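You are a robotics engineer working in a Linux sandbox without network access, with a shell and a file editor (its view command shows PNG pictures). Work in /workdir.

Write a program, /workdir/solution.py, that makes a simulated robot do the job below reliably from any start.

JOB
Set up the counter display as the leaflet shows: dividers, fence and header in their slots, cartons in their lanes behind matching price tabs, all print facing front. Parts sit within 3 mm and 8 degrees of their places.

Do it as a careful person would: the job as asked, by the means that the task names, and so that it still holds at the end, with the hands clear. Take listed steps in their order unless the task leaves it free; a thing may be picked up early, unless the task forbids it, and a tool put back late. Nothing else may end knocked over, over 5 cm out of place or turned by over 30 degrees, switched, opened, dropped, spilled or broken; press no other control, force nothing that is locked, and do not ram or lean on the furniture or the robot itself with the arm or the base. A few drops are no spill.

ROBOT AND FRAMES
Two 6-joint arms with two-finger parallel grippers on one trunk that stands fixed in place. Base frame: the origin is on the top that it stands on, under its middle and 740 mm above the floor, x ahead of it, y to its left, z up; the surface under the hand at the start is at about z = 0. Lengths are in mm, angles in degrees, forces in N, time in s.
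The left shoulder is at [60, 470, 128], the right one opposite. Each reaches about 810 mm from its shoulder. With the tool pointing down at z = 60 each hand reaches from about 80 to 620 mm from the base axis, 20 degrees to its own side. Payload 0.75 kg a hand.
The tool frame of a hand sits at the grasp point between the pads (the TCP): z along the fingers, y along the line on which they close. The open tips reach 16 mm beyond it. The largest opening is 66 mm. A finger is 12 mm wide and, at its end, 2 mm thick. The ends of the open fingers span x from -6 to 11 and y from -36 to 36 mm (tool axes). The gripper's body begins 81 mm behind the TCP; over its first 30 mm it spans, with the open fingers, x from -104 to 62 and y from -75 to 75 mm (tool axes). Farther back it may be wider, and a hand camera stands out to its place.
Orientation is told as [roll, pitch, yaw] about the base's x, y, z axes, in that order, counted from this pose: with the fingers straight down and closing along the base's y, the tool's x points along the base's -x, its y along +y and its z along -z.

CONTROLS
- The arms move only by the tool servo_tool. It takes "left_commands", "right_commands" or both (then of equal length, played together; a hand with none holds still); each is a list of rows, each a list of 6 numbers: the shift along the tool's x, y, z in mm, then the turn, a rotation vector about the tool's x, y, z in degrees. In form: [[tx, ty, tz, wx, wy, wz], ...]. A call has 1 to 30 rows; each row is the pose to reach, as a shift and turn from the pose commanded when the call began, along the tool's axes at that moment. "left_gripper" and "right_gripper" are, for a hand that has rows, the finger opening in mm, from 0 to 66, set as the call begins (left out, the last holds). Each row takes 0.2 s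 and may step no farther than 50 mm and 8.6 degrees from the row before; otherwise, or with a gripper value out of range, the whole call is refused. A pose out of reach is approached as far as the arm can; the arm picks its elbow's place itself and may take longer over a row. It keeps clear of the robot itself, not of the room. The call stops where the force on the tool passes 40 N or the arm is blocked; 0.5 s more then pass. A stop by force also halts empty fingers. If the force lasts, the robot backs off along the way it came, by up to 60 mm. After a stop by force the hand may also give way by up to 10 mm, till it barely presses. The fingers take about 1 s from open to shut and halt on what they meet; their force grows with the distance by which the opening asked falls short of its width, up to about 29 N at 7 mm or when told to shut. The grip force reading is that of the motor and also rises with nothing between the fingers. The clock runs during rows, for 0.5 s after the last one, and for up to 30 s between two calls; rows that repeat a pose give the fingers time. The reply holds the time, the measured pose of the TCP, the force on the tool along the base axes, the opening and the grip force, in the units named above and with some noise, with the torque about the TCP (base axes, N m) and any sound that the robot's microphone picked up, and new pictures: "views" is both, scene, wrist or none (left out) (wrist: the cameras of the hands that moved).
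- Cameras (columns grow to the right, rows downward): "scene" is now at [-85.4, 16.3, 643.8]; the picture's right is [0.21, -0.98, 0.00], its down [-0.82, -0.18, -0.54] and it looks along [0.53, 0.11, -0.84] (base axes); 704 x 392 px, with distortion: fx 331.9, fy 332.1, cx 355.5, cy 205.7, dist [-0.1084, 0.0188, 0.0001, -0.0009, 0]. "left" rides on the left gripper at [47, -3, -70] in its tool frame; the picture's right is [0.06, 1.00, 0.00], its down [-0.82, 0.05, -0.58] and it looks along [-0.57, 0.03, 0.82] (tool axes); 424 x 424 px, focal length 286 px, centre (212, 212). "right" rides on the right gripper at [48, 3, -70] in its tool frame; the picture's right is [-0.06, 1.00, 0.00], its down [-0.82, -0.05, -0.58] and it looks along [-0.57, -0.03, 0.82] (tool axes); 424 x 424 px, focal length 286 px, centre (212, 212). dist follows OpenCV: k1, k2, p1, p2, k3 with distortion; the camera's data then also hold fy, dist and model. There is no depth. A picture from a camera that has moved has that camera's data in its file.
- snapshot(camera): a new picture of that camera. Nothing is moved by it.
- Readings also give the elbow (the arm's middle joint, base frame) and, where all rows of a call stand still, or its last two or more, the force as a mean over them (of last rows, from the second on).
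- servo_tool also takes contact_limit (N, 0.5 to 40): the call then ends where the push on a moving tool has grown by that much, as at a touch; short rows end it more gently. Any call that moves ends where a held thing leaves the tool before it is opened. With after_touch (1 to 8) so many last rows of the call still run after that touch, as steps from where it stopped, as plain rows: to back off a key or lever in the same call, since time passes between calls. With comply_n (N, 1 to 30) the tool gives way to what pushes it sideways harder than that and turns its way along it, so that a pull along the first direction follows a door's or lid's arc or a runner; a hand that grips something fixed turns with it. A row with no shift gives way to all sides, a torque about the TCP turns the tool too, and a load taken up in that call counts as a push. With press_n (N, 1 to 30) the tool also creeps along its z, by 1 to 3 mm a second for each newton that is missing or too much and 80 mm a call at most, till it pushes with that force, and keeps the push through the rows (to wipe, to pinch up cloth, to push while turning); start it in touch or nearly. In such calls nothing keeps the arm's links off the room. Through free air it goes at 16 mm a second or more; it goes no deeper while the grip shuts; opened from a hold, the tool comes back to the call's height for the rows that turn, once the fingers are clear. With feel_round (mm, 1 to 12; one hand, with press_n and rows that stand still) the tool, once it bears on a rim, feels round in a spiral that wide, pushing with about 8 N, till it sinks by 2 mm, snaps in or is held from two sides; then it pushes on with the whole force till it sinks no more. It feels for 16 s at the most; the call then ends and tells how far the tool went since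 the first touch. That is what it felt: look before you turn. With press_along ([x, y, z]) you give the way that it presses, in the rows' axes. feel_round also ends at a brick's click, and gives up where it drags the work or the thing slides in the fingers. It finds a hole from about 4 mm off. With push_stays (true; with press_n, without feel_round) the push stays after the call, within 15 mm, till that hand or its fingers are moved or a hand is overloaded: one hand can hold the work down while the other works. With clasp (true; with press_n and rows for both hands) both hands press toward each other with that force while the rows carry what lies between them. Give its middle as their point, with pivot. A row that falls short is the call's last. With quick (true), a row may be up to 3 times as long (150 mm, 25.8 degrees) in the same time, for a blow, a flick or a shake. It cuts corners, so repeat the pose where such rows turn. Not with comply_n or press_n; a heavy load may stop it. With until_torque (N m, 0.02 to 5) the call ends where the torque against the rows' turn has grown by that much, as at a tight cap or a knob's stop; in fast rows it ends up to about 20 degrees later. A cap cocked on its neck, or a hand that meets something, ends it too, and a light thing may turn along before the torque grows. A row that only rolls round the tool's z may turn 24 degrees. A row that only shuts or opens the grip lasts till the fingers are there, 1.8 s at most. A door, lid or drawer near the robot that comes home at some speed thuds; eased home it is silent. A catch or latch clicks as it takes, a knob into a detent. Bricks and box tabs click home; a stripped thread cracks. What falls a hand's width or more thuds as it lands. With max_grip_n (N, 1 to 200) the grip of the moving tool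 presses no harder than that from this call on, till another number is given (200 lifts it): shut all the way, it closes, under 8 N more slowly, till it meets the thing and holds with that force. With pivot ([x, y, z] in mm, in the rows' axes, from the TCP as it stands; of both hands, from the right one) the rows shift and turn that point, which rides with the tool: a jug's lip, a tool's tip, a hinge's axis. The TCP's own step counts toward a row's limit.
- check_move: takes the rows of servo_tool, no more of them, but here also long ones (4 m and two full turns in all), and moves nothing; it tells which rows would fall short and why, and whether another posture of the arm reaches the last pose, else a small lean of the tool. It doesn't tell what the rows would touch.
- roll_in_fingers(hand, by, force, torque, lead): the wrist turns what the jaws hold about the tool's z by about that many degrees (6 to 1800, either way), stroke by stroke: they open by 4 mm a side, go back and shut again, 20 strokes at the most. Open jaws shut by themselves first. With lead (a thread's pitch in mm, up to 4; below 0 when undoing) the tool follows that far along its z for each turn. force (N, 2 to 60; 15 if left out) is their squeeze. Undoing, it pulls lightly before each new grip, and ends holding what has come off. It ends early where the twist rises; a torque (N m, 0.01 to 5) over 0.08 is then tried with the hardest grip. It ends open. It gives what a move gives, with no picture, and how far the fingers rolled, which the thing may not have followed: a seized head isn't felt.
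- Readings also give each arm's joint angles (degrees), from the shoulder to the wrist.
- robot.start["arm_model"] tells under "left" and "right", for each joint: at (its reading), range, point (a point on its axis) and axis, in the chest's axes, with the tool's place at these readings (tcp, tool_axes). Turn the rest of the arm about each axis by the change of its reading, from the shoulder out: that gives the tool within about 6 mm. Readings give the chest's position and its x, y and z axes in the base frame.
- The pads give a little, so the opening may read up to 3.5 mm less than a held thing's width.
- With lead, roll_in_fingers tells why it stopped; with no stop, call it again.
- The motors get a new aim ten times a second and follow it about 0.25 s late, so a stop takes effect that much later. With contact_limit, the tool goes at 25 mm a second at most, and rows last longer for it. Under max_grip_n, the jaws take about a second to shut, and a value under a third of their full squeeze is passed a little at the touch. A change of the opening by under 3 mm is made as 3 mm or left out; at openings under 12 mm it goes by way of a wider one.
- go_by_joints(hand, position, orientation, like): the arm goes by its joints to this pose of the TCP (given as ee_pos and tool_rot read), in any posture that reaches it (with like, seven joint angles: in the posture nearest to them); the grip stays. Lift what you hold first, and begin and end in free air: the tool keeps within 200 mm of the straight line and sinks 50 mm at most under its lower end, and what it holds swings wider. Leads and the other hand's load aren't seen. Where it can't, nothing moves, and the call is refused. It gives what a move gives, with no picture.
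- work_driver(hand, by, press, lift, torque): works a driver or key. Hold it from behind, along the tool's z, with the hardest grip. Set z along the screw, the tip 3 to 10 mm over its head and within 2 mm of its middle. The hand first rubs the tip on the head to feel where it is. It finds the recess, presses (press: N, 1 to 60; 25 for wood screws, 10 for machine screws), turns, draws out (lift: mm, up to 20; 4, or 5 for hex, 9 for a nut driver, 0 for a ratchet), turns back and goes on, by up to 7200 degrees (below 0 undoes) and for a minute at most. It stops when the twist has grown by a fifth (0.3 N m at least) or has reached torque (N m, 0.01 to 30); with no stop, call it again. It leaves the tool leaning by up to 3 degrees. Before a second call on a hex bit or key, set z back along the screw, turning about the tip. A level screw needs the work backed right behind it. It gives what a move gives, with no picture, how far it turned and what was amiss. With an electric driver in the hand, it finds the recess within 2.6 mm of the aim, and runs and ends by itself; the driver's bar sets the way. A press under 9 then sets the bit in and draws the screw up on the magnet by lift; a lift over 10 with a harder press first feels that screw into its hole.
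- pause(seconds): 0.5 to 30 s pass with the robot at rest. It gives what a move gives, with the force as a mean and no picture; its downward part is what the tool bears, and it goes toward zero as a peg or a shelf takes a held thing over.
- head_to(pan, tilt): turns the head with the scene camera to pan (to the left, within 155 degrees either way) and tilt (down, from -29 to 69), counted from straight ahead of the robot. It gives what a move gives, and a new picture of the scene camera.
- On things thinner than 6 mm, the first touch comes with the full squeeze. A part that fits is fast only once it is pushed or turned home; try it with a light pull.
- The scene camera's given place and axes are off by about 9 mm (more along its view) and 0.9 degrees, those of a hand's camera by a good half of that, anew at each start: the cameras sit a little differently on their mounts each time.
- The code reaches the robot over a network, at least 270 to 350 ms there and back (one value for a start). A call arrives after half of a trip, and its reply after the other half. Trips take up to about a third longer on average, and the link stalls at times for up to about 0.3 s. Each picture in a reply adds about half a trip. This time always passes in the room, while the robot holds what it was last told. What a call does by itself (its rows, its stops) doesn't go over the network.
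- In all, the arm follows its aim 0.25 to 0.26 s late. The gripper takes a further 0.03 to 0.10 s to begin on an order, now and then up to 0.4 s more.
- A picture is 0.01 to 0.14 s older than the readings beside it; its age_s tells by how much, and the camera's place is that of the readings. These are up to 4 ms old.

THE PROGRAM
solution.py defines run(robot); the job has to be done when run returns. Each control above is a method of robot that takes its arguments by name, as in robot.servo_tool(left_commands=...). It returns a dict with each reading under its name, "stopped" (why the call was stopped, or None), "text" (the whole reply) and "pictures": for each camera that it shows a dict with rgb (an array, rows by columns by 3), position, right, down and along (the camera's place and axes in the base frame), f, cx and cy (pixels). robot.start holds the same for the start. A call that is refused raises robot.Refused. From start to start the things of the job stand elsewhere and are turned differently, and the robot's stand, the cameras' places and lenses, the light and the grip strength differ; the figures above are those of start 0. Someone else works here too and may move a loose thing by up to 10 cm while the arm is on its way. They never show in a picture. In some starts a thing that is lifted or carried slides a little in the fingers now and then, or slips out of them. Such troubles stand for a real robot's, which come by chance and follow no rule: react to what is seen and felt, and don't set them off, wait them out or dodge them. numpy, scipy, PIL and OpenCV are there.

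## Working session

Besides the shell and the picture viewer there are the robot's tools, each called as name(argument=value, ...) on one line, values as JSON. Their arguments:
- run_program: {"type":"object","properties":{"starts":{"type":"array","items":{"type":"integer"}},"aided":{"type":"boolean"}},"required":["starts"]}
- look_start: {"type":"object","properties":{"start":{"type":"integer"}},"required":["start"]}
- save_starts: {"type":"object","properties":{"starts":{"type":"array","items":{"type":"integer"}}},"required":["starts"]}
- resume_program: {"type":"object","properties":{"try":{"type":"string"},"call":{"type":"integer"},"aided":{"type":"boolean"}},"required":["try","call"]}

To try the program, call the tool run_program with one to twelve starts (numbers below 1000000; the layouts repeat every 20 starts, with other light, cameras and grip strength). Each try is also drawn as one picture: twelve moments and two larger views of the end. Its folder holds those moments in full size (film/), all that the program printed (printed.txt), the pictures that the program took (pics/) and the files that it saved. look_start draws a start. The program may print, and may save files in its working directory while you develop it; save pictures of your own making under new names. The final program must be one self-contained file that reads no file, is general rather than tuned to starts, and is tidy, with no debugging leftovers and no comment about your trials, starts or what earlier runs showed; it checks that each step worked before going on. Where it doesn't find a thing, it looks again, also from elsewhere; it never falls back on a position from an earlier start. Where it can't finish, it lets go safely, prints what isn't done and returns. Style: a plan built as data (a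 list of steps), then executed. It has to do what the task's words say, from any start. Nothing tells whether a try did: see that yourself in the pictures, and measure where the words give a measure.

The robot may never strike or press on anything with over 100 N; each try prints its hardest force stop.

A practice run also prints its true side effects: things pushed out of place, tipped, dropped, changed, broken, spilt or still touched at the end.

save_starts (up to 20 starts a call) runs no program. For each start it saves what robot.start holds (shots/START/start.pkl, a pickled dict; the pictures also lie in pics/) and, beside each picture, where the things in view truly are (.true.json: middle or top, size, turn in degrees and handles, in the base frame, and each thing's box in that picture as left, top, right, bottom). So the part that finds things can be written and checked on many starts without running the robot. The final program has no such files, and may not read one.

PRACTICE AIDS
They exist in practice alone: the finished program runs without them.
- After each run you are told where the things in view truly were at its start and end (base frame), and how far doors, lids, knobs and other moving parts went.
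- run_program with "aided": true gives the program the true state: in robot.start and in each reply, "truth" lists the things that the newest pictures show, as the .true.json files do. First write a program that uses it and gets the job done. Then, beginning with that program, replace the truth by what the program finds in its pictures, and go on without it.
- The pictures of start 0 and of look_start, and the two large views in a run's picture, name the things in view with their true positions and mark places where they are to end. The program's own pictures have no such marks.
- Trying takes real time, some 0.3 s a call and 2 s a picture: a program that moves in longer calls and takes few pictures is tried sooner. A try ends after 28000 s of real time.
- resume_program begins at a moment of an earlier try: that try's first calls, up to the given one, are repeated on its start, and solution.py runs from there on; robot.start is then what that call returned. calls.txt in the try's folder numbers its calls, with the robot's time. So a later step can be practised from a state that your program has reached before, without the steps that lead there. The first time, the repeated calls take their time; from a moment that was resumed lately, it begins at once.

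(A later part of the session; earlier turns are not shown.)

run_program(starts=[222,226,227,228,230,232,235,236,237,239,252,256])

```text
start 222: the program ran to its end; ended at 1507 s after 695 calls; force stops 0; side effects: none; picture: runs/019_start222/film.png
truly, at the start (base frame, mm): lane divider middle [370.0, -215.0, 30.0], turned 0.0 degrees; lane divider middle [370.0, -270.0, 30.0], turned 0.0 degrees; lane divider middle [370.0, -325.0, 30.0], turned 0.0 degrees; lane divider middle [370.0, -380.0, 30.0], turned 0.0 degrees; front fence middle [245.0, -300.0, 30.0], turned -90.0 degrees; header panel middle [491.0, -330.0, 82.0], turned -90.0 degrees; orange price tab middle [240.0, 295.0, 28.0], turned -90.0 degrees; peg carton middle [312.0, 300.0, 41.0], turned -87.0 degrees; peg carton middle [312.0, 212.0, 41.0], turned -92.0 degrees; peg carton middle [312.0, 124.0, 41.0], turned -89.0 degrees; teal price tab middle [240.0, 210.0, 28.0], turned -90.0 degrees; straw carton middle [472.0, 300.0, 60.0], turned -92.0 degrees; straw carton middle [472.0, 212.0, 60.0], turned -89.0 degrees; purple price tab middle [240.0, 125.0, 28.0], turned -90.0 degrees; tea light carton middle [390.0, 300.0, 41.0], turned -89.0 degrees; tea light carton middle [390.0, 212.0, 41.0], turned -87.0 degrees
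truly, at the end (base frame, mm): lane divider middle [344.0, 38.0, 36.0], turned 0.0 degrees; lane divider middle [344.0, -22.0, 36.0], turned 0.0 degrees; lane divider middle [344.0, -68.0, 36.0], turned 0.0 degrees; lane divider middle [344.0, -127.0, 36.0], turned 0.0 degrees; front fence middle [263.0, -44.0, 36.0], turned -90.0 degrees; header panel middle [426.0, -45.0, 88.0], turned -90.0 degrees; orange price tab middle [241.0, 8.0, 34.0], turned -90.0 degrees; peg carton middle [344.0, 7.0, 47.0], turned -90.0 degrees; peg carton middle [303.0, 7.0, 47.0], turned -90.0 degrees; peg carton middle [385.0, 8.0, 47.0], turned -90.0 degrees; teal price tab middle [241.0, -45.0, 34.0], turned -90.0 degrees; straw carton middle [313.0, -44.0, 66.0], turned -90.0 degrees; straw carton middle [375.0, -46.0, 66.0], turned -90.0 degrees; purple price tab middle [240.0, -97.0, 34.0], turned -90.0 degrees; tea light carton middle [344.0, -98.0, 47.0], turned -90.0 degrees; tea light carton middle [302.0, -97.0, 47.0], turned -90.0 degrees
cpu 144 real 1610

start 226: the program ran to its end; ended at 1544 s after 705 calls; force stops 0; side effects: none; picture: runs/019_start226/film.png
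truly, at the start (base frame, mm): lane divider middle [370.0, -215.0, 30.0], turned 0.0 degrees; lane divider middle [370.0, -270.0, 30.0], turned 0.0 degrees; lane divider middle [370.0, -325.0, 30.0], turned 0.0 degrees; lane divider middle [370.0, -380.0, 30.0], turned 0.0 degrees; front fence middle [245.0, -300.0, 30.0], turned -90.0 degrees; header panel middle [491.0, -330.0, 82.0], turned -90.0 degrees; orange price tab middle [240.0, 295.0, 28.0], turned -90.0 degrees; peg carton middle [312.0, 300.0, 41.0], turned -87.0 degrees; peg carton middle [312.0, 212.0, 41.0], turned -92.0 degrees; peg carton middle [312.0, 124.0, 41.0], turned -89.0 degrees; teal price tab middle [240.0, 210.0, 28.0], turned -90.0 degrees; straw carton middle [472.0, 300.0, 60.0], turned -92.0 degrees; straw carton middle [472.0, 212.0, 60.0], turned -89.0 degrees; purple price tab middle [240.0, 125.0, 28.0], turned -90.0 degrees; tea light carton middle [390.0, 300.0, 41.0], turned -89.0 degrees; tea light carton middle [390.0, 212.0, 41.0], turned -87.0 degrees
truly, at the end (base frame, mm): lane divider middle [344.0, 37.0, 36.0], turned 0.0 degrees; lane divider middle [344.0, -22.0, 36.0], turned 0.0 degrees; lane divider middle [344.0, -68.0, 36.0], turned 0.0 degrees; lane divider middle [343.0, -128.0, 36.0], turned 0.0 degrees; front fence middle [263.0, -45.0, 36.0], turned -90.0 degrees; header panel middle [426.0, -45.0, 88.0], turned -90.0 degrees; orange price tab middle [240.0, 8.0, 34.0], turned -90.0 degrees; peg carton middle [343.0, 8.0, 47.0], turned -90.0 degrees; peg carton middle [302.0, 8.0, 47.0], turned -90.0 degrees; peg carton middle [383.0, 8.0, 47.0], turned -90.0 degrees; teal price tab middle [240.0, -45.0, 34.0], turned -90.0 degrees; straw carton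 middle [313.0, -44.0, 66.0], turned -90.0 degrees; straw carton middle [374.0, -46.0, 66.0], turned -90.0 degrees; purple price tab middle [240.0, -97.0, 34.0], turned -90.0 degrees; tea light carton middle [342.0, -98.0, 47.0], turned -90.0 degrees; tea light carton middle [302.0, -98.0, 47.0], turned -90.0 degrees
the teal tab is not where it was; trying again
cpu 150 real 1620

start 227: the program ran to its end; ended at 1429 s after 681 calls; force stops 0; side effects: none; picture: runs/019_start227/film.png
truly, at the start (base frame, mm): lane divider middle [370.0, -215.0, 30.0], turned 0.0 degrees; lane divider middle [370.0, -270.0, 30.0], turned 0.0 degrees; lane divider middle [370.0, -325.0, 30.0], turned 0.0 degrees; lane divider middle [370.0, -380.0, 30.0], turned 0.0 degrees; front fence middle [245.0, -300.0, 30.0], turned -90.0 degrees; header panel middle [491.0, -330.0, 82.0], turned -90.0 degrees; orange price tab middle [240.0, 295.0, 28.0], turned -90.0 degrees; peg carton middle [312.0, 300.0, 41.0], turned -87.0 degrees; peg carton middle [312.0, 212.0, 41.0], turned -92.0 degrees; peg carton middle [312.0, 124.0, 41.0], turned -89.0 degrees; teal price tab middle [240.0, 210.0, 28.0], turned -90.0 degrees; straw carton middle [472.0, 300.0, 60.0], turned -92.0 degrees; straw carton middle [472.0, 212.0, 60.0], turned -89.0 degrees; purple price tab middle [240.0, 125.0, 28.0], turned -90.0 degrees; tea light carton middle [390.0, 300.0, 41.0], turned -89.0 degrees; tea light carton middle [390.0, 212.0, 41.0], turned -87.0 degrees
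truly, at the end (base frame, mm): lane divider middle [345.0, 38.0, 36.0], turned 0.0 degrees; lane divider middle [345.0, -23.0, 36.0], turned 0.0 degrees; lane divider middle [345.0, -67.0, 36.0], turned 0.0 degrees; lane divider middle [345.0, -127.0, 36.0], turned 0.0 degrees; front fence middle [264.0, -45.0, 36.0], turned -90.0 degrees; header panel middle [428.0, -45.0, 88.0], turned -90.0 degrees; orange price tab middle [242.0, 8.0, 34.0], turned -90.0 degrees; peg carton middle [345.0, 8.0, 47.0], turned -90.0 degrees; peg carton middle [304.0, 8.0, 47.0], turned -90.0 degrees; peg carton middle [385.0, 8.0, 47.0], turned -90.0 degrees; teal price tab middle [241.0, -45.0, 34.0], turned -90.0 degrees; straw carton middle [314.0, -45.0, 66.0], turned -90.0 degrees; straw carton middle [375.0, -46.0, 66.0], turned -90.0 degrees; purple price tab middle [242.0, -98.0, 34.0], turned -90.0 degrees; tea light carton middle [345.0, -97.0, 47.0], turned -90.0 degrees; tea light carton middle [304.0, -97.0, 47.0], turned -90.0 degrees
cpu 137 real 1496

start 228: the program ran to its end; ended at 1472 s after 671 calls; force stops 0; side effects: none; picture: runs/019_start228/film.png
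truly, at the start (base frame, mm): lane divider middle [370.0, -215.0, 30.0], turned 0.0 degrees; lane divider middle [370.0, -270.0, 30.0], turned 0.0 degrees; lane divider middle [370.0, -325.0, 30.0], turned 0.0 degrees; lane divider middle [370.0, -380.0, 30.0], turned 0.0 degrees; front fence middle [245.0, -300.0, 30.0], turned -90.0 degrees; header panel middle [491.0, -330.0, 82.0], turned -90.0 degrees; orange price tab middle [240.0, 295.0, 28.0], turned -90.0 degrees; peg carton middle [312.0, 300.0, 41.0], turned -87.0 degrees; peg carton middle [312.0, 212.0, 41.0], turned -92.0 degrees; peg carton middle [312.0, 124.0, 41.0], turned -89.0 degrees; teal price tab middle [240.0, 210.0, 28.0], turned -90.0 degrees; straw carton middle [472.0, 300.0, 60.0], turned -92.0 degrees; straw carton middle [472.0, 212.0, 60.0], turned -89.0 degrees; purple price tab middle [240.0, 125.0, 28.0], turned -90.0 degrees; tea light carton middle [390.0, 300.0, 41.0], turned -89.0 degrees; tea light carton middle [390.0, 212.0, 41.0], turned -87.0 degrees
truly, at the end (base frame, mm): lane divider middle [346.0, 38.0, 36.0], turned 0.0 degrees; lane divider middle [346.0, -22.0, 36.0], turned 0.0 degrees; lane divider middle [346.0, -68.0, 36.0], turned 0.0 degrees; front fence middle [264.0, -45.0, 36.0], turned -90.0 degrees; header panel middle [428.0, -44.0, 88.0], turned -90.0 degrees; orange price tab middle [242.0, 7.0, 34.0], turned -90.0 degrees; peg carton middle [345.0, 9.0, 47.0], turned -90.0 degrees; peg carton middle [304.0, 8.0, 47.0], turned -90.0 degrees; peg carton middle [386.0, 7.0, 47.0], turned -90.0 degrees; teal price tab middle [242.0, -45.0, 34.0], turned -90.0 degrees; straw carton middle [315.0, -45.0, 66.0], turned -90.0 degrees; straw carton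 middle [376.0, -47.0, 66.0], turned -90.0 degrees; purple price tab middle [243.0, -98.0, 34.0], turned -90.0 degrees; tea light carton middle [345.0, -97.0, 47.0], turned -90.0 degrees; tea light carton middle [304.0, -97.0, 47.0], turned -90.0 degrees; tea light carton middle [387.0, -97.0, 47.0], turned -90.0 degrees
the tea light carton is not where it was; trying again
cpu 133 real 1511

start 230: the program ran to its end; ended at 1569 s after 717 calls; force stops 0; side effects: none; picture: runs/019_start230/film.png
truly, at the start (base frame, mm): lane divider middle [370.0, -215.0, 30.0], turned 0.0 degrees; lane divider middle [370.0, -270.0, 30.0], turned 0.0 degrees; lane divider middle [370.0, -325.0, 30.0], turned 0.0 degrees; lane divider middle [370.0, -380.0, 30.0], turned 0.0 degrees; front fence middle [245.0, -300.0, 30.0], turned -90.0 degrees; header panel middle [491.0, -330.0, 82.0], turned -90.0 degrees; orange price tab middle [240.0, 295.0, 28.0], turned -90.0 degrees; peg carton middle [312.0, 300.0, 41.0], turned -87.0 degrees; peg carton middle [312.0, 212.0, 41.0], turned -92.0 degrees; peg carton middle [312.0, 124.0, 41.0], turned -89.0 degrees; teal price tab middle [240.0, 210.0, 28.0], turned -90.0 degrees; straw carton middle [472.0, 300.0, 60.0], turned -92.0 degrees; straw carton middle [472.0, 212.0, 60.0], turned -89.0 degrees; purple price tab middle [240.0, 125.0, 28.0], turned -90.0 degrees; tea light carton middle [390.0, 300.0, 41.0], turned -89.0 degrees; tea light carton middle [390.0, 212.0, 41.0], turned -87.0 degrees
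truly, at the end (base frame, mm): lane divider middle [344.0, 37.0, 36.0], turned 0.0 degrees; lane divider middle [343.0, -22.0, 36.0], turned 0.0 degrees; lane divider middle [343.0, -68.0, 36.0], turned 0.0 degrees; front fence middle [263.0, -44.0, 36.0], turned -90.0 degrees; header panel middle [426.0, -45.0, 88.0], turned -90.0 degrees; orange price tab middle [241.0, 7.0, 34.0], turned -90.0 degrees; peg carton middle [342.0, 6.0, 47.0], turned -90.0 degrees; peg carton middle [302.0, 8.0, 47.0], turned -90.0 degrees; peg carton middle [384.0, 6.0, 47.0], turned -90.0 degrees; teal price tab middle [241.0, -45.0, 34.0], turned -90.0 degrees; straw carton middle [312.0, -44.0, 66.0], turned -90.0 degrees; straw carton middle [374.0, -44.0, 66.0], turned -90.0 degrees; purple price tab middle [241.0, -98.0, 34.0], turned -90.0 degrees; tea light carton middle [344.0, -97.0, 47.0], turned -90.0 degrees; tea light carton middle [302.0, -98.0, 47.0], turned -90.0 degrees; tea light carton middle [384.0, -97.0, 47.0], turned -90.0 degrees
cpu 140 real 1632

start 232: the program ran to its end; ended at 2633 s after 1292 calls; force stops 0; side effects: none; picture: runs/019_start232/film.png
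truly, at the start (base frame, mm): lane divider middle [370.0, -265.0, 30.0], turned 0.0 degrees; lane divider middle [370.0, -320.0, 30.0], turned 0.0 degrees; lane divider middle [370.0, -375.0, 30.0], turned 0.0 degrees; lane divider middle [370.0, -430.0, 30.0], turned 0.0 degrees; front fence middle [245.0, -350.0, 30.0], turned -90.0 degrees; header panel middle [493.0, -380.0, 82.0], turned -90.0 degrees; orange price tab middle [240.0, 245.0, 28.0], turned -90.0 degrees; peg carton middle [318.0, 259.0, 41.0], turned 95.0 degrees; peg carton middle [307.0, 176.0, 41.0], turned 10.0 degrees; peg carton middle [312.0, 74.0, 41.0], turned -89.0 degrees; teal price tab middle [240.0, 160.0, 28.0], turned -90.0 degrees; straw carton middle [472.0, 250.0, 60.0], turned -92.0 degrees; straw carton middle [472.0, 162.0, 60.0], turned -89.0 degrees; purple price tab middle [240.0, 75.0, 28.0], turned -90.0 degrees; tea light carton middle [390.0, 250.0, 41.0], turned -89.0 degrees; tea light carton middle [390.0, 162.0, 41.0], turned -87.0 degrees
truly, at the end (base frame, mm): lane divider middle [345.0, -12.0, 36.0], turned 0.0 degrees; lane divider middle [345.0, -72.0, 36.0], turned 0.0 degrees; lane divider middle [345.0, -118.0, 36.0], turned 0.0 degrees; lane divider middle [345.0, -178.0, 36.0], turned 0.0 degrees; front fence middle [264.0, -94.0, 36.0], turned -90.0 degrees; header panel middle [494.0, -380.0, 82.0], turned -90.0 degrees; orange price tab middle [241.0, -43.0, 34.0], turned -90.0 degrees; peg carton middle [345.0, -41.0, 47.0], turned -90.0 degrees; peg carton middle [304.0, -41.0, 47.0], turned -90.0 degrees; peg carton middle [385.0, -41.0, 47.0], turned -90.0 degrees; teal price tab middle [242.0, -94.0, 34.0], turned -90.0 degrees; straw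 carton middle [143.0, -3.0, 48.0], turned -91.0 degrees; straw carton middle [376.0, -94.0, 66.0], turned -90.0 degrees; purple price tab middle [242.0, -147.0, 34.0], turned -91.0 degrees; tea light carton middle [346.0, -148.0, 47.0], turned -90.0 degrees; tea light carton middle [303.0, -148.0, 47.0], turned -90.0 degrees
the teal tab could not be made out in its place; trying again
the straw carton is off its place; trying again
the straw carton is off its place; trying again
the straw carton is off its place; trying again
the straw carton is off its place; trying again
the straw carton is off its place; trying again
the straw carton is off its place; trying again
the straw carton is off its place; trying again
the straw carton is off its place; trying again
the straw carton is off its place; trying again
the straw carton did not go all the way down; trying again
the straw carton did not go all the way down; trying again
the straw carton did not go all the way down; trying again
the straw carton is off its place; trying again
the straw carton is not where it was; trying again
Not done: the straw carton at x = -29.8, y = 0 in the tray.
Not done: the header at x = 82.3, y = 0 in the tray.
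cpu 203 real 2577

start 235: the program ran to its end; ended at 1525 s after 700 calls; force stops 0; side effects: none; picture: runs/019_start235/film.png
truly, at the start (base frame, mm): lane divider middle [370.0, -215.0, 30.0], turned 0.0 degrees; lane divider middle [370.0, -270.0, 30.0], turned 0.0 degrees; lane divider middle [370.0, -325.0, 30.0], turned 0.0 degrees; lane divider middle [370.0, -380.0, 30.0], turned 0.0 degrees; front fence middle [245.0, -300.0, 30.0], turned -90.0 degrees; header panel middle [491.0, -330.0, 82.0], turned -90.0 degrees; orange price tab middle [240.0, 295.0, 28.0], turned -90.0 degrees; peg carton middle [312.0, 300.0, 41.0], turned -87.0 degrees; peg carton middle [312.0, 212.0, 41.0], turned -92.0 degrees; peg carton middle [312.0, 124.0, 41.0], turned -89.0 degrees; teal price tab middle [240.0, 210.0, 28.0], turned -90.0 degrees; straw carton middle [472.0, 300.0, 60.0], turned -92.0 degrees; straw carton middle [472.0, 212.0, 60.0], turned -89.0 degrees; purple price tab middle [240.0, 125.0, 28.0], turned -90.0 degrees; tea light carton middle [390.0, 300.0, 41.0], turned -89.0 degrees; tea light carton middle [390.0, 212.0, 41.0], turned -87.0 degrees
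truly, at the end (base frame, mm): lane divider middle [343.0, 38.0, 36.0], turned 0.0 degrees; lane divider middle [343.0, -22.0, 36.0], turned 0.0 degrees; lane divider middle [344.0, -68.0, 36.0], turned 0.0 degrees; lane divider middle [344.0, -128.0, 36.0], turned 0.0 degrees; front fence middle [262.0, -46.0, 36.0], turned -90.0 degrees; header panel middle [425.0, -46.0, 88.0], turned -90.0 degrees; orange price tab middle [241.0, 7.0, 34.0], turned -90.0 degrees; peg carton middle [343.0, 8.0, 47.0], turned -90.0 degrees; peg carton middle [302.0, 8.0, 47.0], turned -90.0 degrees; peg carton middle [384.0, 8.0, 47.0], turned -90.0 degrees; teal price tab middle [240.0, -46.0, 34.0], turned -90.0 degrees; straw carton middle [312.0, -46.0, 66.0], turned -90.0 degrees; straw carton middle [374.0, -45.0, 66.0], turned -90.0 degrees; purple price tab middle [240.0, -98.0, 34.0], turned -90.0 degrees; tea light carton middle [344.0, -99.0, 47.0], turned -90.0 degrees; tea light carton middle [302.0, -100.0, 47.0], turned -90.0 degrees
the teal tab could not be made out in its place; trying again
cpu 141 real 1585

start 236: the program ran to its end; ended at 1488 s after 668 calls; force stops 0; side effects: none; picture: runs/019_start236/film.png
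truly, at the start (base frame, mm): lane divider middle [370.0, -215.0, 30.0], turned 0.0 degrees; lane divider middle [370.0, -270.0, 30.0], turned 0.0 degrees; lane divider middle [370.0, -325.0, 30.0], turned 0.0 degrees; lane divider middle [370.0, -380.0, 30.0], turned 0.0 degrees; front fence middle [245.0, -300.0, 30.0], turned -90.0 degrees; header panel middle [491.0, -330.0, 82.0], turned -90.0 degrees; orange price tab middle [240.0, 295.0, 28.0], turned -90.0 degrees; peg carton middle [312.0, 300.0, 41.0], turned -87.0 degrees; peg carton middle [312.0, 212.0, 41.0], turned -92.0 degrees; peg carton middle [298.0, 139.0, 41.0], turned 104.0 degrees; teal price tab middle [240.0, 210.0, 28.0], turned -90.0 degrees; straw carton middle [472.0, 300.0, 60.0], turned -92.0 degrees; straw carton middle [472.0, 212.0, 60.0], turned -89.0 degrees; purple price tab middle [240.0, 125.0, 28.0], turned -90.0 degrees; tea light carton middle [390.0, 300.0, 41.0], turned -89.0 degrees; tea light carton middle [390.0, 212.0, 41.0], turned -87.0 degrees
truly, at the end (base frame, mm): lane divider middle [346.0, 38.0, 36.0], turned 0.0 degrees; lane divider middle [346.0, -22.0, 36.0], turned 0.0 degrees; lane divider middle [346.0, -68.0, 36.0], turned 0.0 degrees; front fence middle [264.0, -45.0, 36.0], turned -90.0 degrees; header panel middle [428.0, -44.0, 88.0], turned -90.0 degrees; orange price tab middle [242.0, 7.0, 34.0], turned -90.0 degrees; peg carton middle [344.0, 7.0, 47.0], turned -90.0 degrees; peg carton middle [304.0, 8.0, 47.0], turned -90.0 degrees; peg carton middle [386.0, 7.0, 47.0], turned -90.0 degrees; teal price tab middle [243.0, -45.0, 34.0], turned -90.0 degrees; straw carton middle [314.0, -46.0, 66.0], turned -90.0 degrees; straw carton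 middle [375.0, -46.0, 66.0], turned -90.0 degrees; purple price tab middle [243.0, -98.0, 34.0], turned -90.0 degrees; tea light carton middle [346.0, -97.0, 47.0], turned -90.0 degrees; tea light carton middle [304.0, -98.0, 47.0], turned -90.0 degrees; tea light carton middle [386.0, -96.0, 47.0], turned -90.0 degrees
cpu 141 real 1610

start 237: the program ran to its end; ended at 1422 s after 660 calls; force stops 0; side effects: none; picture: runs/019_start237/film.png
truly, at the start (base frame, mm): lane divider middle [370.0, -165.0, 30.0], turned 0.0 degrees; lane divider middle [370.0, -220.0, 30.0], turned 0.0 degrees; lane divider middle [370.0, -275.0, 30.0], turned 0.0 degrees; lane divider middle [370.0, -330.0, 30.0], turned 0.0 degrees; front fence middle [245.0, -250.0, 30.0], turned -90.0 degrees; header panel middle [491.0, -280.0, 82.0], turned -90.0 degrees; orange price tab middle [240.0, 345.0, 28.0], turned -90.0 degrees; peg carton middle [312.0, 350.0, 41.0], turned -87.0 degrees; peg carton middle [312.0, 262.0, 41.0], turned -92.0 degrees; peg carton middle [312.0, 174.0, 41.0], turned -89.0 degrees; teal price tab middle [240.0, 260.0, 28.0], turned -90.0 degrees; straw carton middle [472.0, 350.0, 60.0], turned -92.0 degrees; straw carton middle [472.0, 262.0, 60.0], turned -89.0 degrees; purple price tab middle [240.0, 175.0, 28.0], turned -90.0 degrees; tea light carton middle [390.0, 350.0, 41.0], turned -89.0 degrees; tea light carton middle [390.0, 262.0, 41.0], turned -87.0 degrees
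truly, at the end (base frame, mm): lane divider middle [344.0, 87.0, 36.0], turned 0.0 degrees; lane divider middle [345.0, 28.0, 36.0], turned 0.0 degrees; lane divider middle [344.0, -17.0, 36.0], turned 0.0 degrees; lane divider middle [344.0, -77.0, 36.0], turned 0.0 degrees; front fence middle [263.0, 5.0, 36.0], turned -90.0 degrees; header panel middle [425.0, 5.0, 88.0], turned -90.0 degrees; orange price tab middle [240.0, 57.0, 34.0], turned -90.0 degrees; peg carton middle [344.0, 58.0, 47.0], turned -90.0 degrees; peg carton middle [303.0, 58.0, 47.0], turned -90.0 degrees; peg carton middle [385.0, 58.0, 47.0], turned -90.0 degrees; teal price tab middle [240.0, 5.0, 34.0], turned -90.0 degrees; straw carton middle [314.0, 7.0, 66.0], turned -90.0 degrees; straw carton middle [375.0, 6.0, 66.0], turned -90.0 degrees; purple price tab middle [241.0, -48.0, 34.0], turned -90.0 degrees; tea light carton middle [344.0, -47.0, 47.0], turned -90.0 degrees; tea light carton middle [303.0, -47.0, 47.0], turned -90.0 degrees
cpu 120 real 1519

start 239: the program ran to its end; ended at 1394 s after 673 calls; force stops 0; side effects: none; picture: runs/019_start239/film.png
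truly, at the start (base frame, mm): lane divider middle [370.0, -215.0, 30.0], turned 0.0 degrees; lane divider middle [370.0, -270.0, 30.0], turned 0.0 degrees; lane divider middle [370.0, -325.0, 30.0], turned 0.0 degrees; lane divider middle [370.0, -380.0, 30.0], turned 0.0 degrees; front fence middle [245.0, -300.0, 30.0], turned -90.0 degrees; header panel middle [491.0, -330.0, 82.0], turned -90.0 degrees; orange price tab middle [240.0, 295.0, 28.0], turned -90.0 degrees; peg carton middle [312.0, 300.0, 41.0], turned -87.0 degrees; peg carton middle [312.0, 212.0, 41.0], turned -92.0 degrees; peg carton middle [312.0, 124.0, 41.0], turned -89.0 degrees; teal price tab middle [240.0, 210.0, 28.0], turned -90.0 degrees; straw carton middle [472.0, 300.0, 60.0], turned -92.0 degrees; straw carton middle [472.0, 212.0, 60.0], turned -89.0 degrees; purple price tab middle [240.0, 125.0, 28.0], turned -90.0 degrees; tea light carton middle [390.0, 300.0, 41.0], turned -89.0 degrees; tea light carton middle [390.0, 212.0, 41.0], turned -87.0 degrees
truly, at the end (base frame, mm): lane divider middle [344.0, 38.0, 36.0], turned 0.0 degrees; lane divider middle [345.0, -23.0, 36.0], turned 0.0 degrees; lane divider middle [345.0, -67.0, 36.0], turned 0.0 degrees; lane divider middle [345.0, -127.0, 36.0], turned 0.0 degrees; front fence middle [263.0, -44.0, 36.0], turned -90.0 degrees; header panel middle [426.0, -46.0, 88.0], turned -90.0 degrees; orange price tab middle [241.0, 7.0, 34.0], turned -90.0 degrees; peg carton middle [345.0, 8.0, 47.0], turned -90.0 degrees; peg carton middle [303.0, 8.0, 47.0], turned -90.0 degrees; peg carton middle [385.0, 7.0, 47.0], turned -90.0 degrees; teal price tab middle [241.0, -45.0, 34.0], turned -90.0 degrees; straw carton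 middle [313.0, -44.0, 66.0], turned -90.0 degrees; straw carton middle [375.0, -44.0, 66.0], turned -90.0 degrees; purple price tab middle [241.0, -97.0, 34.0], turned -90.0 degrees; tea light carton middle [344.0, -97.0, 47.0], turned -90.0 degrees; tea light carton middle [304.0, -97.0, 47.0], turned -90.0 degrees
cpu 133 real 1480

start 252: the program ran to its end; ended at 1084 s after 427 calls; force stops 0; side effects: none; picture: runs/019_start252/film.png
truly, at the start (base frame, mm): lane divider middle [370.0, -265.0, 30.0], turned 0.0 degrees; lane divider middle [370.0, -320.0, 30.0], turned 0.0 degrees; lane divider middle [370.0, -375.0, 30.0], turned 0.0 degrees; lane divider middle [370.0, -430.0, 30.0], turned 0.0 degrees; front fence middle [245.0, -350.0, 30.0], turned -90.0 degrees; header panel middle [494.0, -380.0, 82.0], turned -90.0 degrees; orange price tab middle [240.0, 245.0, 28.0], turned -90.0 degrees; peg carton middle [318.0, 259.0, 41.0], turned 95.0 degrees; peg carton middle [307.0, 176.0, 41.0], turned 10.0 degrees; peg carton middle [312.0, 74.0, 41.0], turned -89.0 degrees; teal price tab middle [240.0, 160.0, 28.0], turned -90.0 degrees; straw carton middle [472.0, 250.0, 60.0], turned -92.0 degrees; straw carton middle [472.0, 162.0, 60.0], turned -89.0 degrees; purple price tab middle [240.0, 75.0, 28.0], turned -90.0 degrees; tea light carton middle [390.0, 250.0, 41.0], turned -89.0 degrees; tea light carton middle [390.0, 162.0, 41.0], turned -87.0 degrees
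truly, at the end (base frame, mm): lane divider middle [345.0, -12.0, 36.0], turned 0.0 degrees; lane divider middle [345.0, -72.0, 36.0], turned 0.0 degrees; lane divider middle [345.0, -117.0, 36.0], turned 0.0 degrees; lane divider middle [345.0, -177.0, 36.0], turned 0.0 degrees; front fence middle [264.0, -95.0, 36.0], turned -90.0 degrees; header panel middle [495.0, -380.0, 82.0], turned -90.0 degrees; orange price tab middle [243.0, -43.0, 34.0], turned -90.0 degrees; peg carton middle [318.0, 259.0, 41.0], turned 95.0 degrees; peg carton middle [307.0, 176.0, 41.0], turned 10.0 degrees; peg carton middle [312.0, 74.0, 41.0], turned -89.0 degrees; teal price tab middle [242.0, -95.0, 34.0], turned -90.0 degrees; straw carton middle [472.0, 250.0, 60.0], turned -92.0 degrees; straw carton middle [472.0, 162.0, 60.0], turned -89.0 degrees; purple price tab middle [242.0, -148.0, 34.0], turned -90.0 degrees; tea light carton middle [390.0, 250.0, 41.0], turned -89.0 degrees; tea light carton middle [390.0, 162.0, 41.0], turned -87.0 degrees
the tea light carton is not where it was; trying again
the tea light carton is not where it was; trying again
the tea light carton is not where it was; trying again
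the tea light carton is not where it was; trying again
the tea light carton is not where it was; trying again
the tea light carton is not where it was; trying again
the tea light carton is not where it was; trying again
the tea light carton is not where it was; trying again
the tea light carton is not where it was; trying again
the tea light carton is not where it was; trying again
the tea light carton is not where it was; trying again
the tea light carton is not where it was; trying again
the tea light carton is not where it was; trying again
the tea light carton is not where it was; trying again
the tea light carton is not where it was; trying again
Not done: the tea light carton at x = 41.2, y = -52.5 in the tray.
Not done: the tea light carton at x = -41.2, y = -52.5 in the tray.
Not done: the tea light carton at x = 0.5, y = -52.5 in the tray.
Not done: the peg carton at x = 41.2, y = 52.5 in the tray.
Not done: the peg carton at x = -41.2, y = 52.5 in the tray.
Not done: the peg carton at x = 0.5, y = 52.5 in the tray.
Not done: the straw carton at x = 31.2, y = 0 in the tray.
Not done: the straw carton at x = -29.8, y = 0 in the tray.
Not done: the header at x = 82.3, y = 0 in the tray.
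cpu 110 real 1106

start 256: the program ran to its end; ended at 1339 s after 655 calls; force stops 0; side effects: none; picture: runs/019_start256/film.png
truly, at the start (base frame, mm): lane divider middle [370.0, -215.0, 30.0], turned 0.0 degrees; lane divider middle [370.0, -270.0, 30.0], turned 0.0 degrees; lane divider middle [370.0, -325.0, 30.0], turned 0.0 degrees; lane divider middle [370.0, -380.0, 30.0], turned 0.0 degrees; front fence middle [245.0, -300.0, 30.0], turned -90.0 degrees; header panel middle [491.0, -330.0, 82.0], turned -90.0 degrees; orange price tab middle [240.0, 295.0, 28.0], turned -90.0 degrees; peg carton middle [312.0, 300.0, 41.0], turned -87.0 degrees; peg carton middle [312.0, 212.0, 41.0], turned -92.0 degrees; peg carton middle [298.0, 139.0, 41.0], turned 104.0 degrees; teal price tab middle [240.0, 210.0, 28.0], turned -90.0 degrees; straw carton middle [472.0, 300.0, 60.0], turned -92.0 degrees; straw carton middle [472.0, 212.0, 60.0], turned -89.0 degrees; purple price tab middle [240.0, 125.0, 28.0], turned -90.0 degrees; tea light carton middle [390.0, 300.0, 41.0], turned -89.0 degrees; tea light carton middle [390.0, 212.0, 41.0], turned -87.0 degrees
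truly, at the end (base frame, mm): lane divider middle [344.0, 37.0, 36.0], turned 0.0 degrees; lane divider middle [344.0, -23.0, 36.0], turned 0.0 degrees; lane divider middle [344.0, -68.0, 36.0], turned 0.0 degrees; lane divider middle [343.0, -128.0, 36.0], turned 0.0 degrees; front fence middle [262.0, -46.0, 36.0], turned -90.0 degrees; header panel middle [426.0, -46.0, 88.0], turned -90.0 degrees; orange price tab middle [241.0, 7.0, 34.0], turned -90.0 degrees; peg carton middle [344.0, 6.0, 47.0], turned -90.0 degrees; peg carton middle [303.0, 7.0, 47.0], turned -90.0 degrees; peg carton middle [384.0, 6.0, 47.0], turned -90.0 degrees; teal price tab middle [240.0, -46.0, 34.0], turned -90.0 degrees; straw carton middle [313.0, -46.0, 66.0], turned -90.0 degrees; straw carton middle [374.0, -46.0, 66.0], turned -91.0 degrees; purple price tab middle [240.0, -98.0, 34.0], turned -90.0 degrees; tea light carton middle [342.0, -98.0, 47.0], turned -90.0 degrees; tea light carton middle [302.0, -98.0, 47.0], turned -90.0 degrees
cpu 130 real 1412
```

```bash
cd /workdir/dev; ./tr 19.252 170 | awk '/PLACED 7/{f=1} f' | head -60
```

```text
[300 684s] PLACED 7 orange tab [0.5 -0.2 0.6 0.3 0.9 -0.4]
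[303 696s] #201 body tray_in tray 0.7 251 moved [-1.0 -0.2 0. -0. -0. -0.1] at [323.8 -102.1 17.6 -0. -0. -0.0]
[303 696s] LEG tea light carton ('left', array([150., 0., 29.]), 40, 'yaw -0 tilt -0') cpu 72
[305 703s] #202 body locate tea light carton 0.9 91 moved [-0.1 0.1 0.8 0.0 -0.5 -1.0] at [43.9 169.1 24.2 0.0 -0.5 -1.8]
[305 703s] print side 1.0
[305 703s] LEG tea light carton ('left', array([150., 0., 29.]), 40, 'yaw -0 tilt -0') cpu 73
[307 706s] #203 body locate tea light carton 0.9 91 moved [0.1 -0.0 0.2 -0.0 -0.2 -0.0] at [44.0 169.1 24.4 0.0 -0.7 -1.9]
[309 708s] #204 body locate tea light carton 0.8 114 moved [0.0 -0.1 -0.1 0.0 0.0 -0.0] at [44.1 168.9 24.3 0.0 -0.7 -1.9]
[314 716s] settle left [-0.1 -0.1 0.1 0.1 -0.0 -0.1]
[316 719s] #205 body locate tea light carton P0.9 moved [-0.3 0.1 -1.4 0. -0.0 -0.0] at [44.8 168.7 24.5 -0.1 -0.9 -2.1]
[317 722s] glide left [0.4 -0.3 -1.4 -0.0 -0.1 0.0] F [0.1 -0.5 -1.8]
[317 722s] PICKED tea light carton left 53.1 False
[319 726s] #206 cam sight 0.7 174 [-0.8 -0.0 -0.2 -0.0 0.3 0.0]
[319 726s] #207 body measure tea light carton P1.0 moved [0. -0. -0. -0.0 -0.0 0.0] at [-174.6 102.4 38.5 0.0 -0.1 -0.4]
[321 731s] glide left [1.7 -0.4 0.4 0.2 -0.3 0.0] F [-0.1 -0.2 0.4]
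[323 736s] glide left [1.1 -0.4 -1.0 -0.1 -0.3 -0.0] F [0.1 -1.4 -2.7]
[325 740s] #208 body tray_in tray 0.8 254 moved [-1.1 -0.2 0. -0. -0. -0.1] at [323.7 -102.1 17.6 -0. -0. -0.0]
[325 740s] LEG tea light carton ('right', 'final', 10, 'yaw -0 tilt -0') cpu 77
[327 748s] #209 body locate tea light carton P-0.8 moved [-2.6 8.3 -0.5 -0.1 0.4 -0.7] at [-175.5 110.0 9.7 0.1 0.1 -0.7]
[327 748s] FORGET tea light carton [151.8 -0.3 27.8] lose
[327 748s] SETBACK the tea light carton is not where it was
[330 756s] #210 body tray_in tray 0.7 251 moved [-1.1 -0.2 0. 0. -0. -0.1] at [323.8 -102.0 17.6 0. -0. -0.0]
[330 756s] #211 body add tea light carton 0.4 18 moved [-1.4 1.5 0. -0. -0. 2.4] at [-248.1 48.0 11.4 -0. -0. 2.4]
[333 767s] FORGET tea light carton [76.7 -54.0 29.] lose
[333 767s] SETBACK the tea light carton is not where it was
[337 779s] #212 body tray_in tray 0.7 249 moved [-1.0 -0.1 0. -0. 0. -0.1] at [323.8 -102.0 17.6 -0. 0. -0.0]
[337 779s] #213 body add tea light carton 0.3 16 moved [-1.6 1.7 0. -0. 0. 2.3] at [-248.2 48.1 11.4 -0. 0. 2.2]
[340 791s] FORGET tea light carton [76.5 -53.9 29.] lose
[340 791s] SETBACK the tea light carton is not where it was
[344 803s] #214 body tray_in tray 0.8 254 moved [-1.1 -0.2 0. 0. 0. -0.1] at [323.7 -102.1 17.6 0. 0. -0.0]
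[344 803s] #215 body add tea light carton 0.4 18 moved [-1.4 2.7 0. -0. 0. 2.5] at [-248.1 48.3 11.4 -0. 0. 2.5]
[347 814s] FORGET tea light carton [76.7 -53.7 29.] lose
[347 814s] SETBACK the tea light carton is not where it was
[351 826s] #216 body tray_in tray 0.7 248 moved [-1.1 -0.2 0. -0. -0. -0.1] at [323.7 -102.1 17.6 -0. -0. -0.0]
[351 826s] #217 body add tea light carton 0.4 18 moved [-1.4 1.7 0. -0. 0. 2.4] at [-248.0 48.1 11.4 -0. 0. 2.3]
[354 837s] FORGET tea light carton [76.7 -53.9 29.] lose
[354 837s] SETBACK the tea light carton is not where it was
[358 850s] #218 body tray_in tray 0.7 247 moved [-1.1 -0.2 0. 0. 0. -0.1] at [323.7 -102.1 17.6 0. 0. -0.0]
[358 850s] #219 body add tea light carton 0.3 16 moved [-1.4 1.6 0. -0. 0. 2.7] at [-248.0 48.0 11.4 -0. 0. 2.7]
[361 861s] FORGET tea light carton [76.7 -54.0 29.] lose
[361 861s] SETBACK the tea light carton is not where it was
[365 873s] #220 body tray_in tray 0.8 253 moved [-1.1 -0.2 0. 0. -0. -0.1] at [323.7 -102.0 17.6 0. -0. -0.0]
[365 873s] #221 body add tea light carton 0.4 19 moved [-1.5 2.1 0. -0. 0. 2.0] at [-248.1 48.6 11.4 -0. 0. 1.9]
[368 884s] FORGET tea light carton [76.6 -53.4 29.] lose
[368 884s] SETBACK the tea light carton is not where it was
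[372 896s] #222 body tray_in tray 0.7 249 moved [-1.1 -0.2 0. 0. -0. -0.1] at [323.7 -102.1 17.6 0. -0. -0.1]
[372 896s] #223 body add tea light carton 0.3 17 moved [-1.5 2.1 0. -0. 0. 2.0] at [-248.2 48.5 11.4 -0. 0. 1.9]
[375 908s] FORGET tea light carton [76.6 -53.5 29.] lose
[375 908s] SETBACK the tea light carton is not where it was
[379 920s] #224 body tray_in tray 0.7 249 moved [-1.1 -0.2 0. -0. 0. -0.1] at [323.7 -102.0 17.6 -0. 0. -0.0]
[379 920s] #225 body add tea light carton 0.4 18 moved [-1.6 1.7 0. -0. 0. 2.3] at [-248.2 48.2 11.4 -0. 0. 2.3]
[382 931s] FORGET tea light carton [76.5 -53.8 29.] lose
[382 931s] SETBACK the tea light carton is not where it was
[386 943s] #226 body tray_in tray 0.7 252 moved [-1.1 -0.2 0. 0. 0. -0.1] at [323.7 -102.1 17.6 0. 0. -0.1]
[386 943s] #227 body add tea light carton 0.4 18 moved [-1.4 1.6 0. -0. -0. 2.5] at [-248.0 48.0 11.4 -0. -0. 2.5]
[389 954s] FORGET tea light carton [76.7 -54.0 29.] lose
[389 954s] SETBACK the tea light carton is not where it was
[393 966s] #228 body tray_in tray 0.8 255 moved [-1.1 -0.2 0. 0. 0. -0.1] at [323.7 -102.1 17.6 0. 0. -0.1]
[393 966s] #229 body add tea light carton 0.3 17 moved [-1.5 1.5 0. -0. -0. 2.4] at [-248.2 47.9 11.4 -0. -0. 2.4]
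[396 978s] FORGET tea light carton [76.6 -54.1 29.] lose
```

```bash
cd /workdir/dev; ./tr 19.232 170 | awk '/PLACED 14/{f=1} f' | grep -v ' cam \| tray ' | head -70; cat hit.py
```

```text
[655 1440s] PLACED 14 straw carton [0.0 1.7 -0.7 -0.2 0.1 -0.1]
[657 1444s] LEG straw carton ('left', array([170. , 0. , 47.5]), 30, 'yaw -0 tilt -0') cpu 126
[659 1449s] #338 body locate straw carton 0.7 113 moved [1.1 1.1 -0.0 -0.3 -0.4 -0.8] at [126.9 345.2 41.8 -0.3 -0.4 -1.8]
[659 1449s] print side 1.0
[659 1449s] LEG straw carton ('left', array([170. , 0. , 47.5]), 30, 'yaw -0 tilt -0') cpu 127
[661 1451s] #339 body locate straw carton 0.6 99 moved [-0.2 -0.3 0.0 -0.2 0.0 -0.2] at [126.7 344.8 41.8 -0.5 -0.4 -2.1]
[663 1454s] #340 body locate straw carton 0.7 137 moved [-0.4 0.0 0.1 0.1 0.1 0.2] at [126.2 344.9 42.0 -0.4 -0.3 -1.8]
[665 1458s] settle left [-0.0 -0.0 -0.9 0.2 0.3 -0.2]
[667 1462s] #341 body locate straw carton P0.9 moved [1.1 -0.3 2.2 0. -0.0 0.1] at [126.9 344.3 41.9 -0.3 -0.3 -1.9]
[668 1465s] glide left [-0.0 0.5 -3.7 0.1 0.2 0.0] F [0.7 -0.5 -2.6]
[668 1465s] PICKED straw carton left 38.2 False
[670 1471s] #343 body measure straw carton P0.9 moved [0.0 -0.0 -0.0 0.0 -0.0 -0.] at [-194.5 90.9 53.2 0.4 -1.0 -0.3]
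[672 1476s] glide left [5.3 0.9 0.0 0.0 -0.8 0.1] F [1.6 1.3 7.3]
[674 1481s] glide left [1.8 -0.5 -3.2 -0.0 -0.4 0.0] F [0. -0.6 -2.7]
[676 1486s] LEG straw carton ('right', 'final', 0, 'yaw -0 tilt -0') cpu 130
[678 1491s] #345 body locate straw carton P0.8 moved [1.4 2.2 0.1 -0.4 0.6 -0.2] at [-188.9 92.7 28.5 -0.4 -0.2 -0.0]
[680 1493s] #346 body locate straw carton P0.9 moved [-0.9 -0.3 -0.0 -0.1 0.0 0.0] at [-189.8 92.4 28.5 -0.6 -0.1 -0.0]
[684 1500s] settle right [-0.1 0.2 -0.0 -0.0 -0.0 -0.1]
[686 1504s] #347 body locate straw carton P0.9 moved [0.7 -0.6 -1.0 0.0 -0.0 -0.0] at [-189.1 92.3 29.4 -0.5 -0.1 -0.1]
[687 1507s] glide right [-0.1 -0.8 -2.9 -0.4 0.1 0.1] F [1.1 0.9 -2.9]
[687 1507s] PICKED straw carton right 38.3 False
[690 1511s] #349 body measure straw carton P0.9 moved [-0.0 0. 0.0 0.0 -0.0 0.] at [-37.6 -0.4 150.9 0.3 0.2 0.0]
[693 1516s] settle right [-0.2 -0.9 0.0 -0.1 0.0 -0.0]
[694 1519s] glide right [-0.5 -0.0 0.7 -0.1 -0.0 0.0] F [2. 1.7 1.7]
[695 1519s] #351 body measure straw carton P0.9 moved [0.0 0. -0. -0. 0.0 0.0] at [-37.3 -0.1 136.1 -0.1 0.0 0.0]
[699 1526s] settle right [0.3 -0.5 0.4 -0.0 0.1 0.0]
[700 1530s] glide right [-1.0 0.5 -0.2 0.0 -0.0 0.0] F [0.4 0.5 1.2]
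[701 1530s] #353 body measure straw carton P0.9 moved [0. 0. 0.0 0.0 0.0 0.0] at [-35.6 0.5 76.2 0.0 0.0 -0.0]
[705 1536s] settle right [0.1 -0.3 -0.8 -0.0 0.0 -0.0]
[706 1538s] glide right [-0.7 -1.0 0.3 0.0 -0.0 -0.0] F [0.7 0.7 1.6]
[707 1538s] #355 body measure straw carton P0.9 moved [-0.0 0.0 0.0 0.0 -0. -0.0] at [-28.5 -0.9 54.8 -0.1 0.6 -0.0]
[709 1542s] settle right [-0.0 -0.3 -0.4 0.0 0.0 -0.0]
[710 1543s] glide right [0.2 0.3 1.8 0.2 -0.2 0.] F [-0.2 0.1 1.1]
[711 1543s] #357 body measure straw carton P0.9 moved [-0. -0. -0. 0. -0.0 0.0] at [-29.0 0.6 49.0 0.2 -0.3 -0.0]
[713 1548s] glide right [1.0 0.7 -0.9 -0.0 -0.0 0.2] F [-0.4 0.6 -2.]
[714 1548s] #359 body check straw carton P0.9 moved [1.7 1.3 -1.7 -0.0 0.1 0.0] at [-28.0 1.3 45.8 -0.0 0.1 0.0]
[714 1548s] SETBACK the straw carton is off its place
[716 1552s] glide left [1.0 1.1 -3.2 -0.2 0.5 -0.0] F [-2. 0.3 -1.8]
[718 1555s] glide right [-0.1 0.7 -1.8 -0. -0.0 0.0] F [0.1 0. -1.9]
[721 1562s] LEG straw carton ('right', 'final', 0, 'yaw -0 tilt -0') cpu 134
[723 1566s] #361 body locate straw carton P0.7 moved [0.0 -0.2 0.0 -0.0 0.5 0.0] at [-28.0 1.1 45.8 -0.1 0.6 0.0]
[725 1568s] #362 body locate straw carton P0.9 moved [-0.5 -0.2 0.1 -0.1 0.0 -0.0] at [-28.6 0.8 46. -0.3 0.7 -0.0]
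[730 1577s] settle right [0.5 0.6 -0.2 0.1 -0.2 0.0]
[732 1581s] #363 body locate straw carton P0.9 moved [0.4 -0.2 -0.3 -0. -0.0 0.0] at [-28.0 1.4 46.1 -0.1 0.7 0.0]
[733 1584s] glide right [-1.2 0.1 -0.8 -0.0 0.0 -0.1] F [0.9 0. -2.6]
[733 1584s] PICKED straw carton right 38.2 False
[736 1587s] #365 body measure straw carton P1.0 moved [0.0 -0. -0. 0.0 0.0 0.0] at [-37.9 -2.7 152.6 0.2 -0.0 -0.1]
[737 1589s] settle right [0.2 -0.1 -0.2 0.0 -0.1 -0.1]
[738 1592s] glide right [0.7 -0.1 -0.7 -0.1 0.1 -0.4] F [0.7 2.2 1.8]
[739 1592s] #367 body measure straw carton P1.0 moved [-0. 0. 0. -0. 0.0 -0.0] at [-36.1 -1.7 133.9 0.3 0.0 -0.3]
[741 1598s] settle right [0.2 -0.6 -0.4 -0.1 0.0 -0.2]
[742 1601s] glide right [0.5 -0.5 0.1 -0.0 0.0 -0.2] F [0.3 0.9 1.]
[743 1601s] #369 body measure straw carton P1.0 moved [-0.0 0. 0. -0.0 -0.0 0.] at [-34.4 -0.6 76.3 -0.0 -0.0 -0.2]
[747 1607s] settle right [-0.2 -0.1 0.5 0.1 -0.1 -0.0]
[748 1610s] glide right [-0.1 -0.8 0.9 0.1 -0.1 -0.0] F [0.5 1.4 1.1]
[749 1610s] #371 body measure straw carton P1.0 moved [-0. 0. 0. 0.0 0.0 0.0] at [-28.1 0.6 55.2 -0.5 0.5 -0.1]
[753 1615s] settle right [-0.7 0.5 -0.0 0.0 -0.0 0.0]
[754 1617s] glide right [-0.5 -0.4 -0.3 0.1 -0.0 0.1] F [1.1 1.9 3.1]
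[755 1617s] #373 body measure straw carton P0.9 moved [-0.0 -0.0 -0.0 0. 0.2 0.0] at [-29.8 -0.4 47.0 0.1 0.0 0.1]
[757 1622s] glide right [1.1 -0.4 -1.1 -0.1 -0.0 0.0] F [0. 0.8 -2.4]
[758 1622s] #375 body check straw carton P0.9 moved [1.3 -1.2 -2.5 0.0 0.2 0.0] at [-28.4 -1.2 44.9 0.0 0.2 0.0]
[758 1622s] SETBACK the straw carton is off its place
[760 1626s] glide right [1.1 1.1 0.0 -0.1 -0.0 -0.0] F [1.4 0.4 -1.7]
[763 1632s] LEG straw carton ('right', 'final', 1, 'yaw -0 tilt -0') cpu 139
[765 1637s] #377 body locate straw carton P0.5 moved [-0.0 -0.1 -0.2 0.1 0.7 -0.1] at [-28.5 -1.3 44.6 0.2 0.9 -0.0]
[767 1640s] #378 body locate straw carton P0.9 moved [-0.4 0.4 0.4 0.0 0.1 0.1] at [-28.9 -0.8 45.1 0.2 1.1 0.0]
[772 1647s] settle right [0.3 0.8 -0.3 0.0 0.0 -0.1]
[774 1651s] #379 body locate straw carton P0.9 moved [1.1 -0.5 0.5 -0. -0. -0.0] at [-28.2 -0.6 45.4 0.1 0.9 0.0]
[775 1654s] glide right [-0.3 0.4 -3.4 -0.3 0.0 0.0] F [0.9 -0.3 -3.6]
[775 1654s] PICKED straw carton right 38.2 False
from fits import *
def drawhit(v,bodies,wanted,s=2,step=4,crop=None):
    E=v.edges(bodies,wanted,step); where,merit=v.steps(E,2)
    tot=(merit*np.exp(-0.5*(where/0.6)**2)).sum(1)
    im=cv2.resize(np.clip((v.image.clip(0)/255.)**0.75*255*np.where(v.free,1,0.6)[...,None],0,255).astype(np.uint8),None,fx=s,fy=s,interpolation=cv2.INTER_CUBIC)
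    for u,t in zip(E.pixels,tot): cv2.circle(im,tuple((((u+0.5)*s-0.5)*8).round().astype(int)),9,(0,255,0) if t>0.25 else (255,0,255),-1,cv2.LINE_AA,3)
    if len(E.pixels):
        c=((E.pixels.min(0)+E.pixels.max(0))/2*s).astype(int); h=crop or 424
        c=np.clip(c,h//2,np.array(im.shape[1::-1])-h//2); im=im[c[1]-h//2:c[1]+h//2,c[0]-h//2:c[0]+h//2]
    return im,(tot>0.25).mean() if len(tot) else 0
if __name__=='__main__':
    opts=dict(a.split('=') for a in sys.argv[1:] if '=' in a); ims=[];labs=[]
    for a in [a for a in sys.argv[1:] if '=' not in a]:
        r,ks=a.split(':')
        for k in ks.split(','):
            d,views,bodies,tg=load_fit(r,int(k.rstrip('ab')))
            for v in (views[:1] if k[-1]=='a' else views[1:] if k[-1]=='b' else views):
                im,sh=drawhit(v,bodies,tg,float(opts.get('s',2)),float(opts.get('step',4)),int(opts.get('crop',424))); ims.append(im); labs.append(f"{r} #{k} {d['tag']} {sh:.2f}")
    sheet(ims,'f',int(opts.get('c',4)),1,labs)
```

```bash
cd /workdir/dev; python hit.py 19.252:207,209,211,213 c=4; ls /workdir/runs/019_start252/pics | tail -50 | head -20
```

```text
382_right.json
382_right.png
386_scene.json
386_scene.png
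389_right.json
389_right.png
393_scene.json
393_scene.png
396_right.json
396_right.png
400_scene.json
400_scene.png
403_right.json
403_right.png
407_scene.json
407_scene.png
410_right.json
410_right.png
414_scene.json
414_scene.png
```

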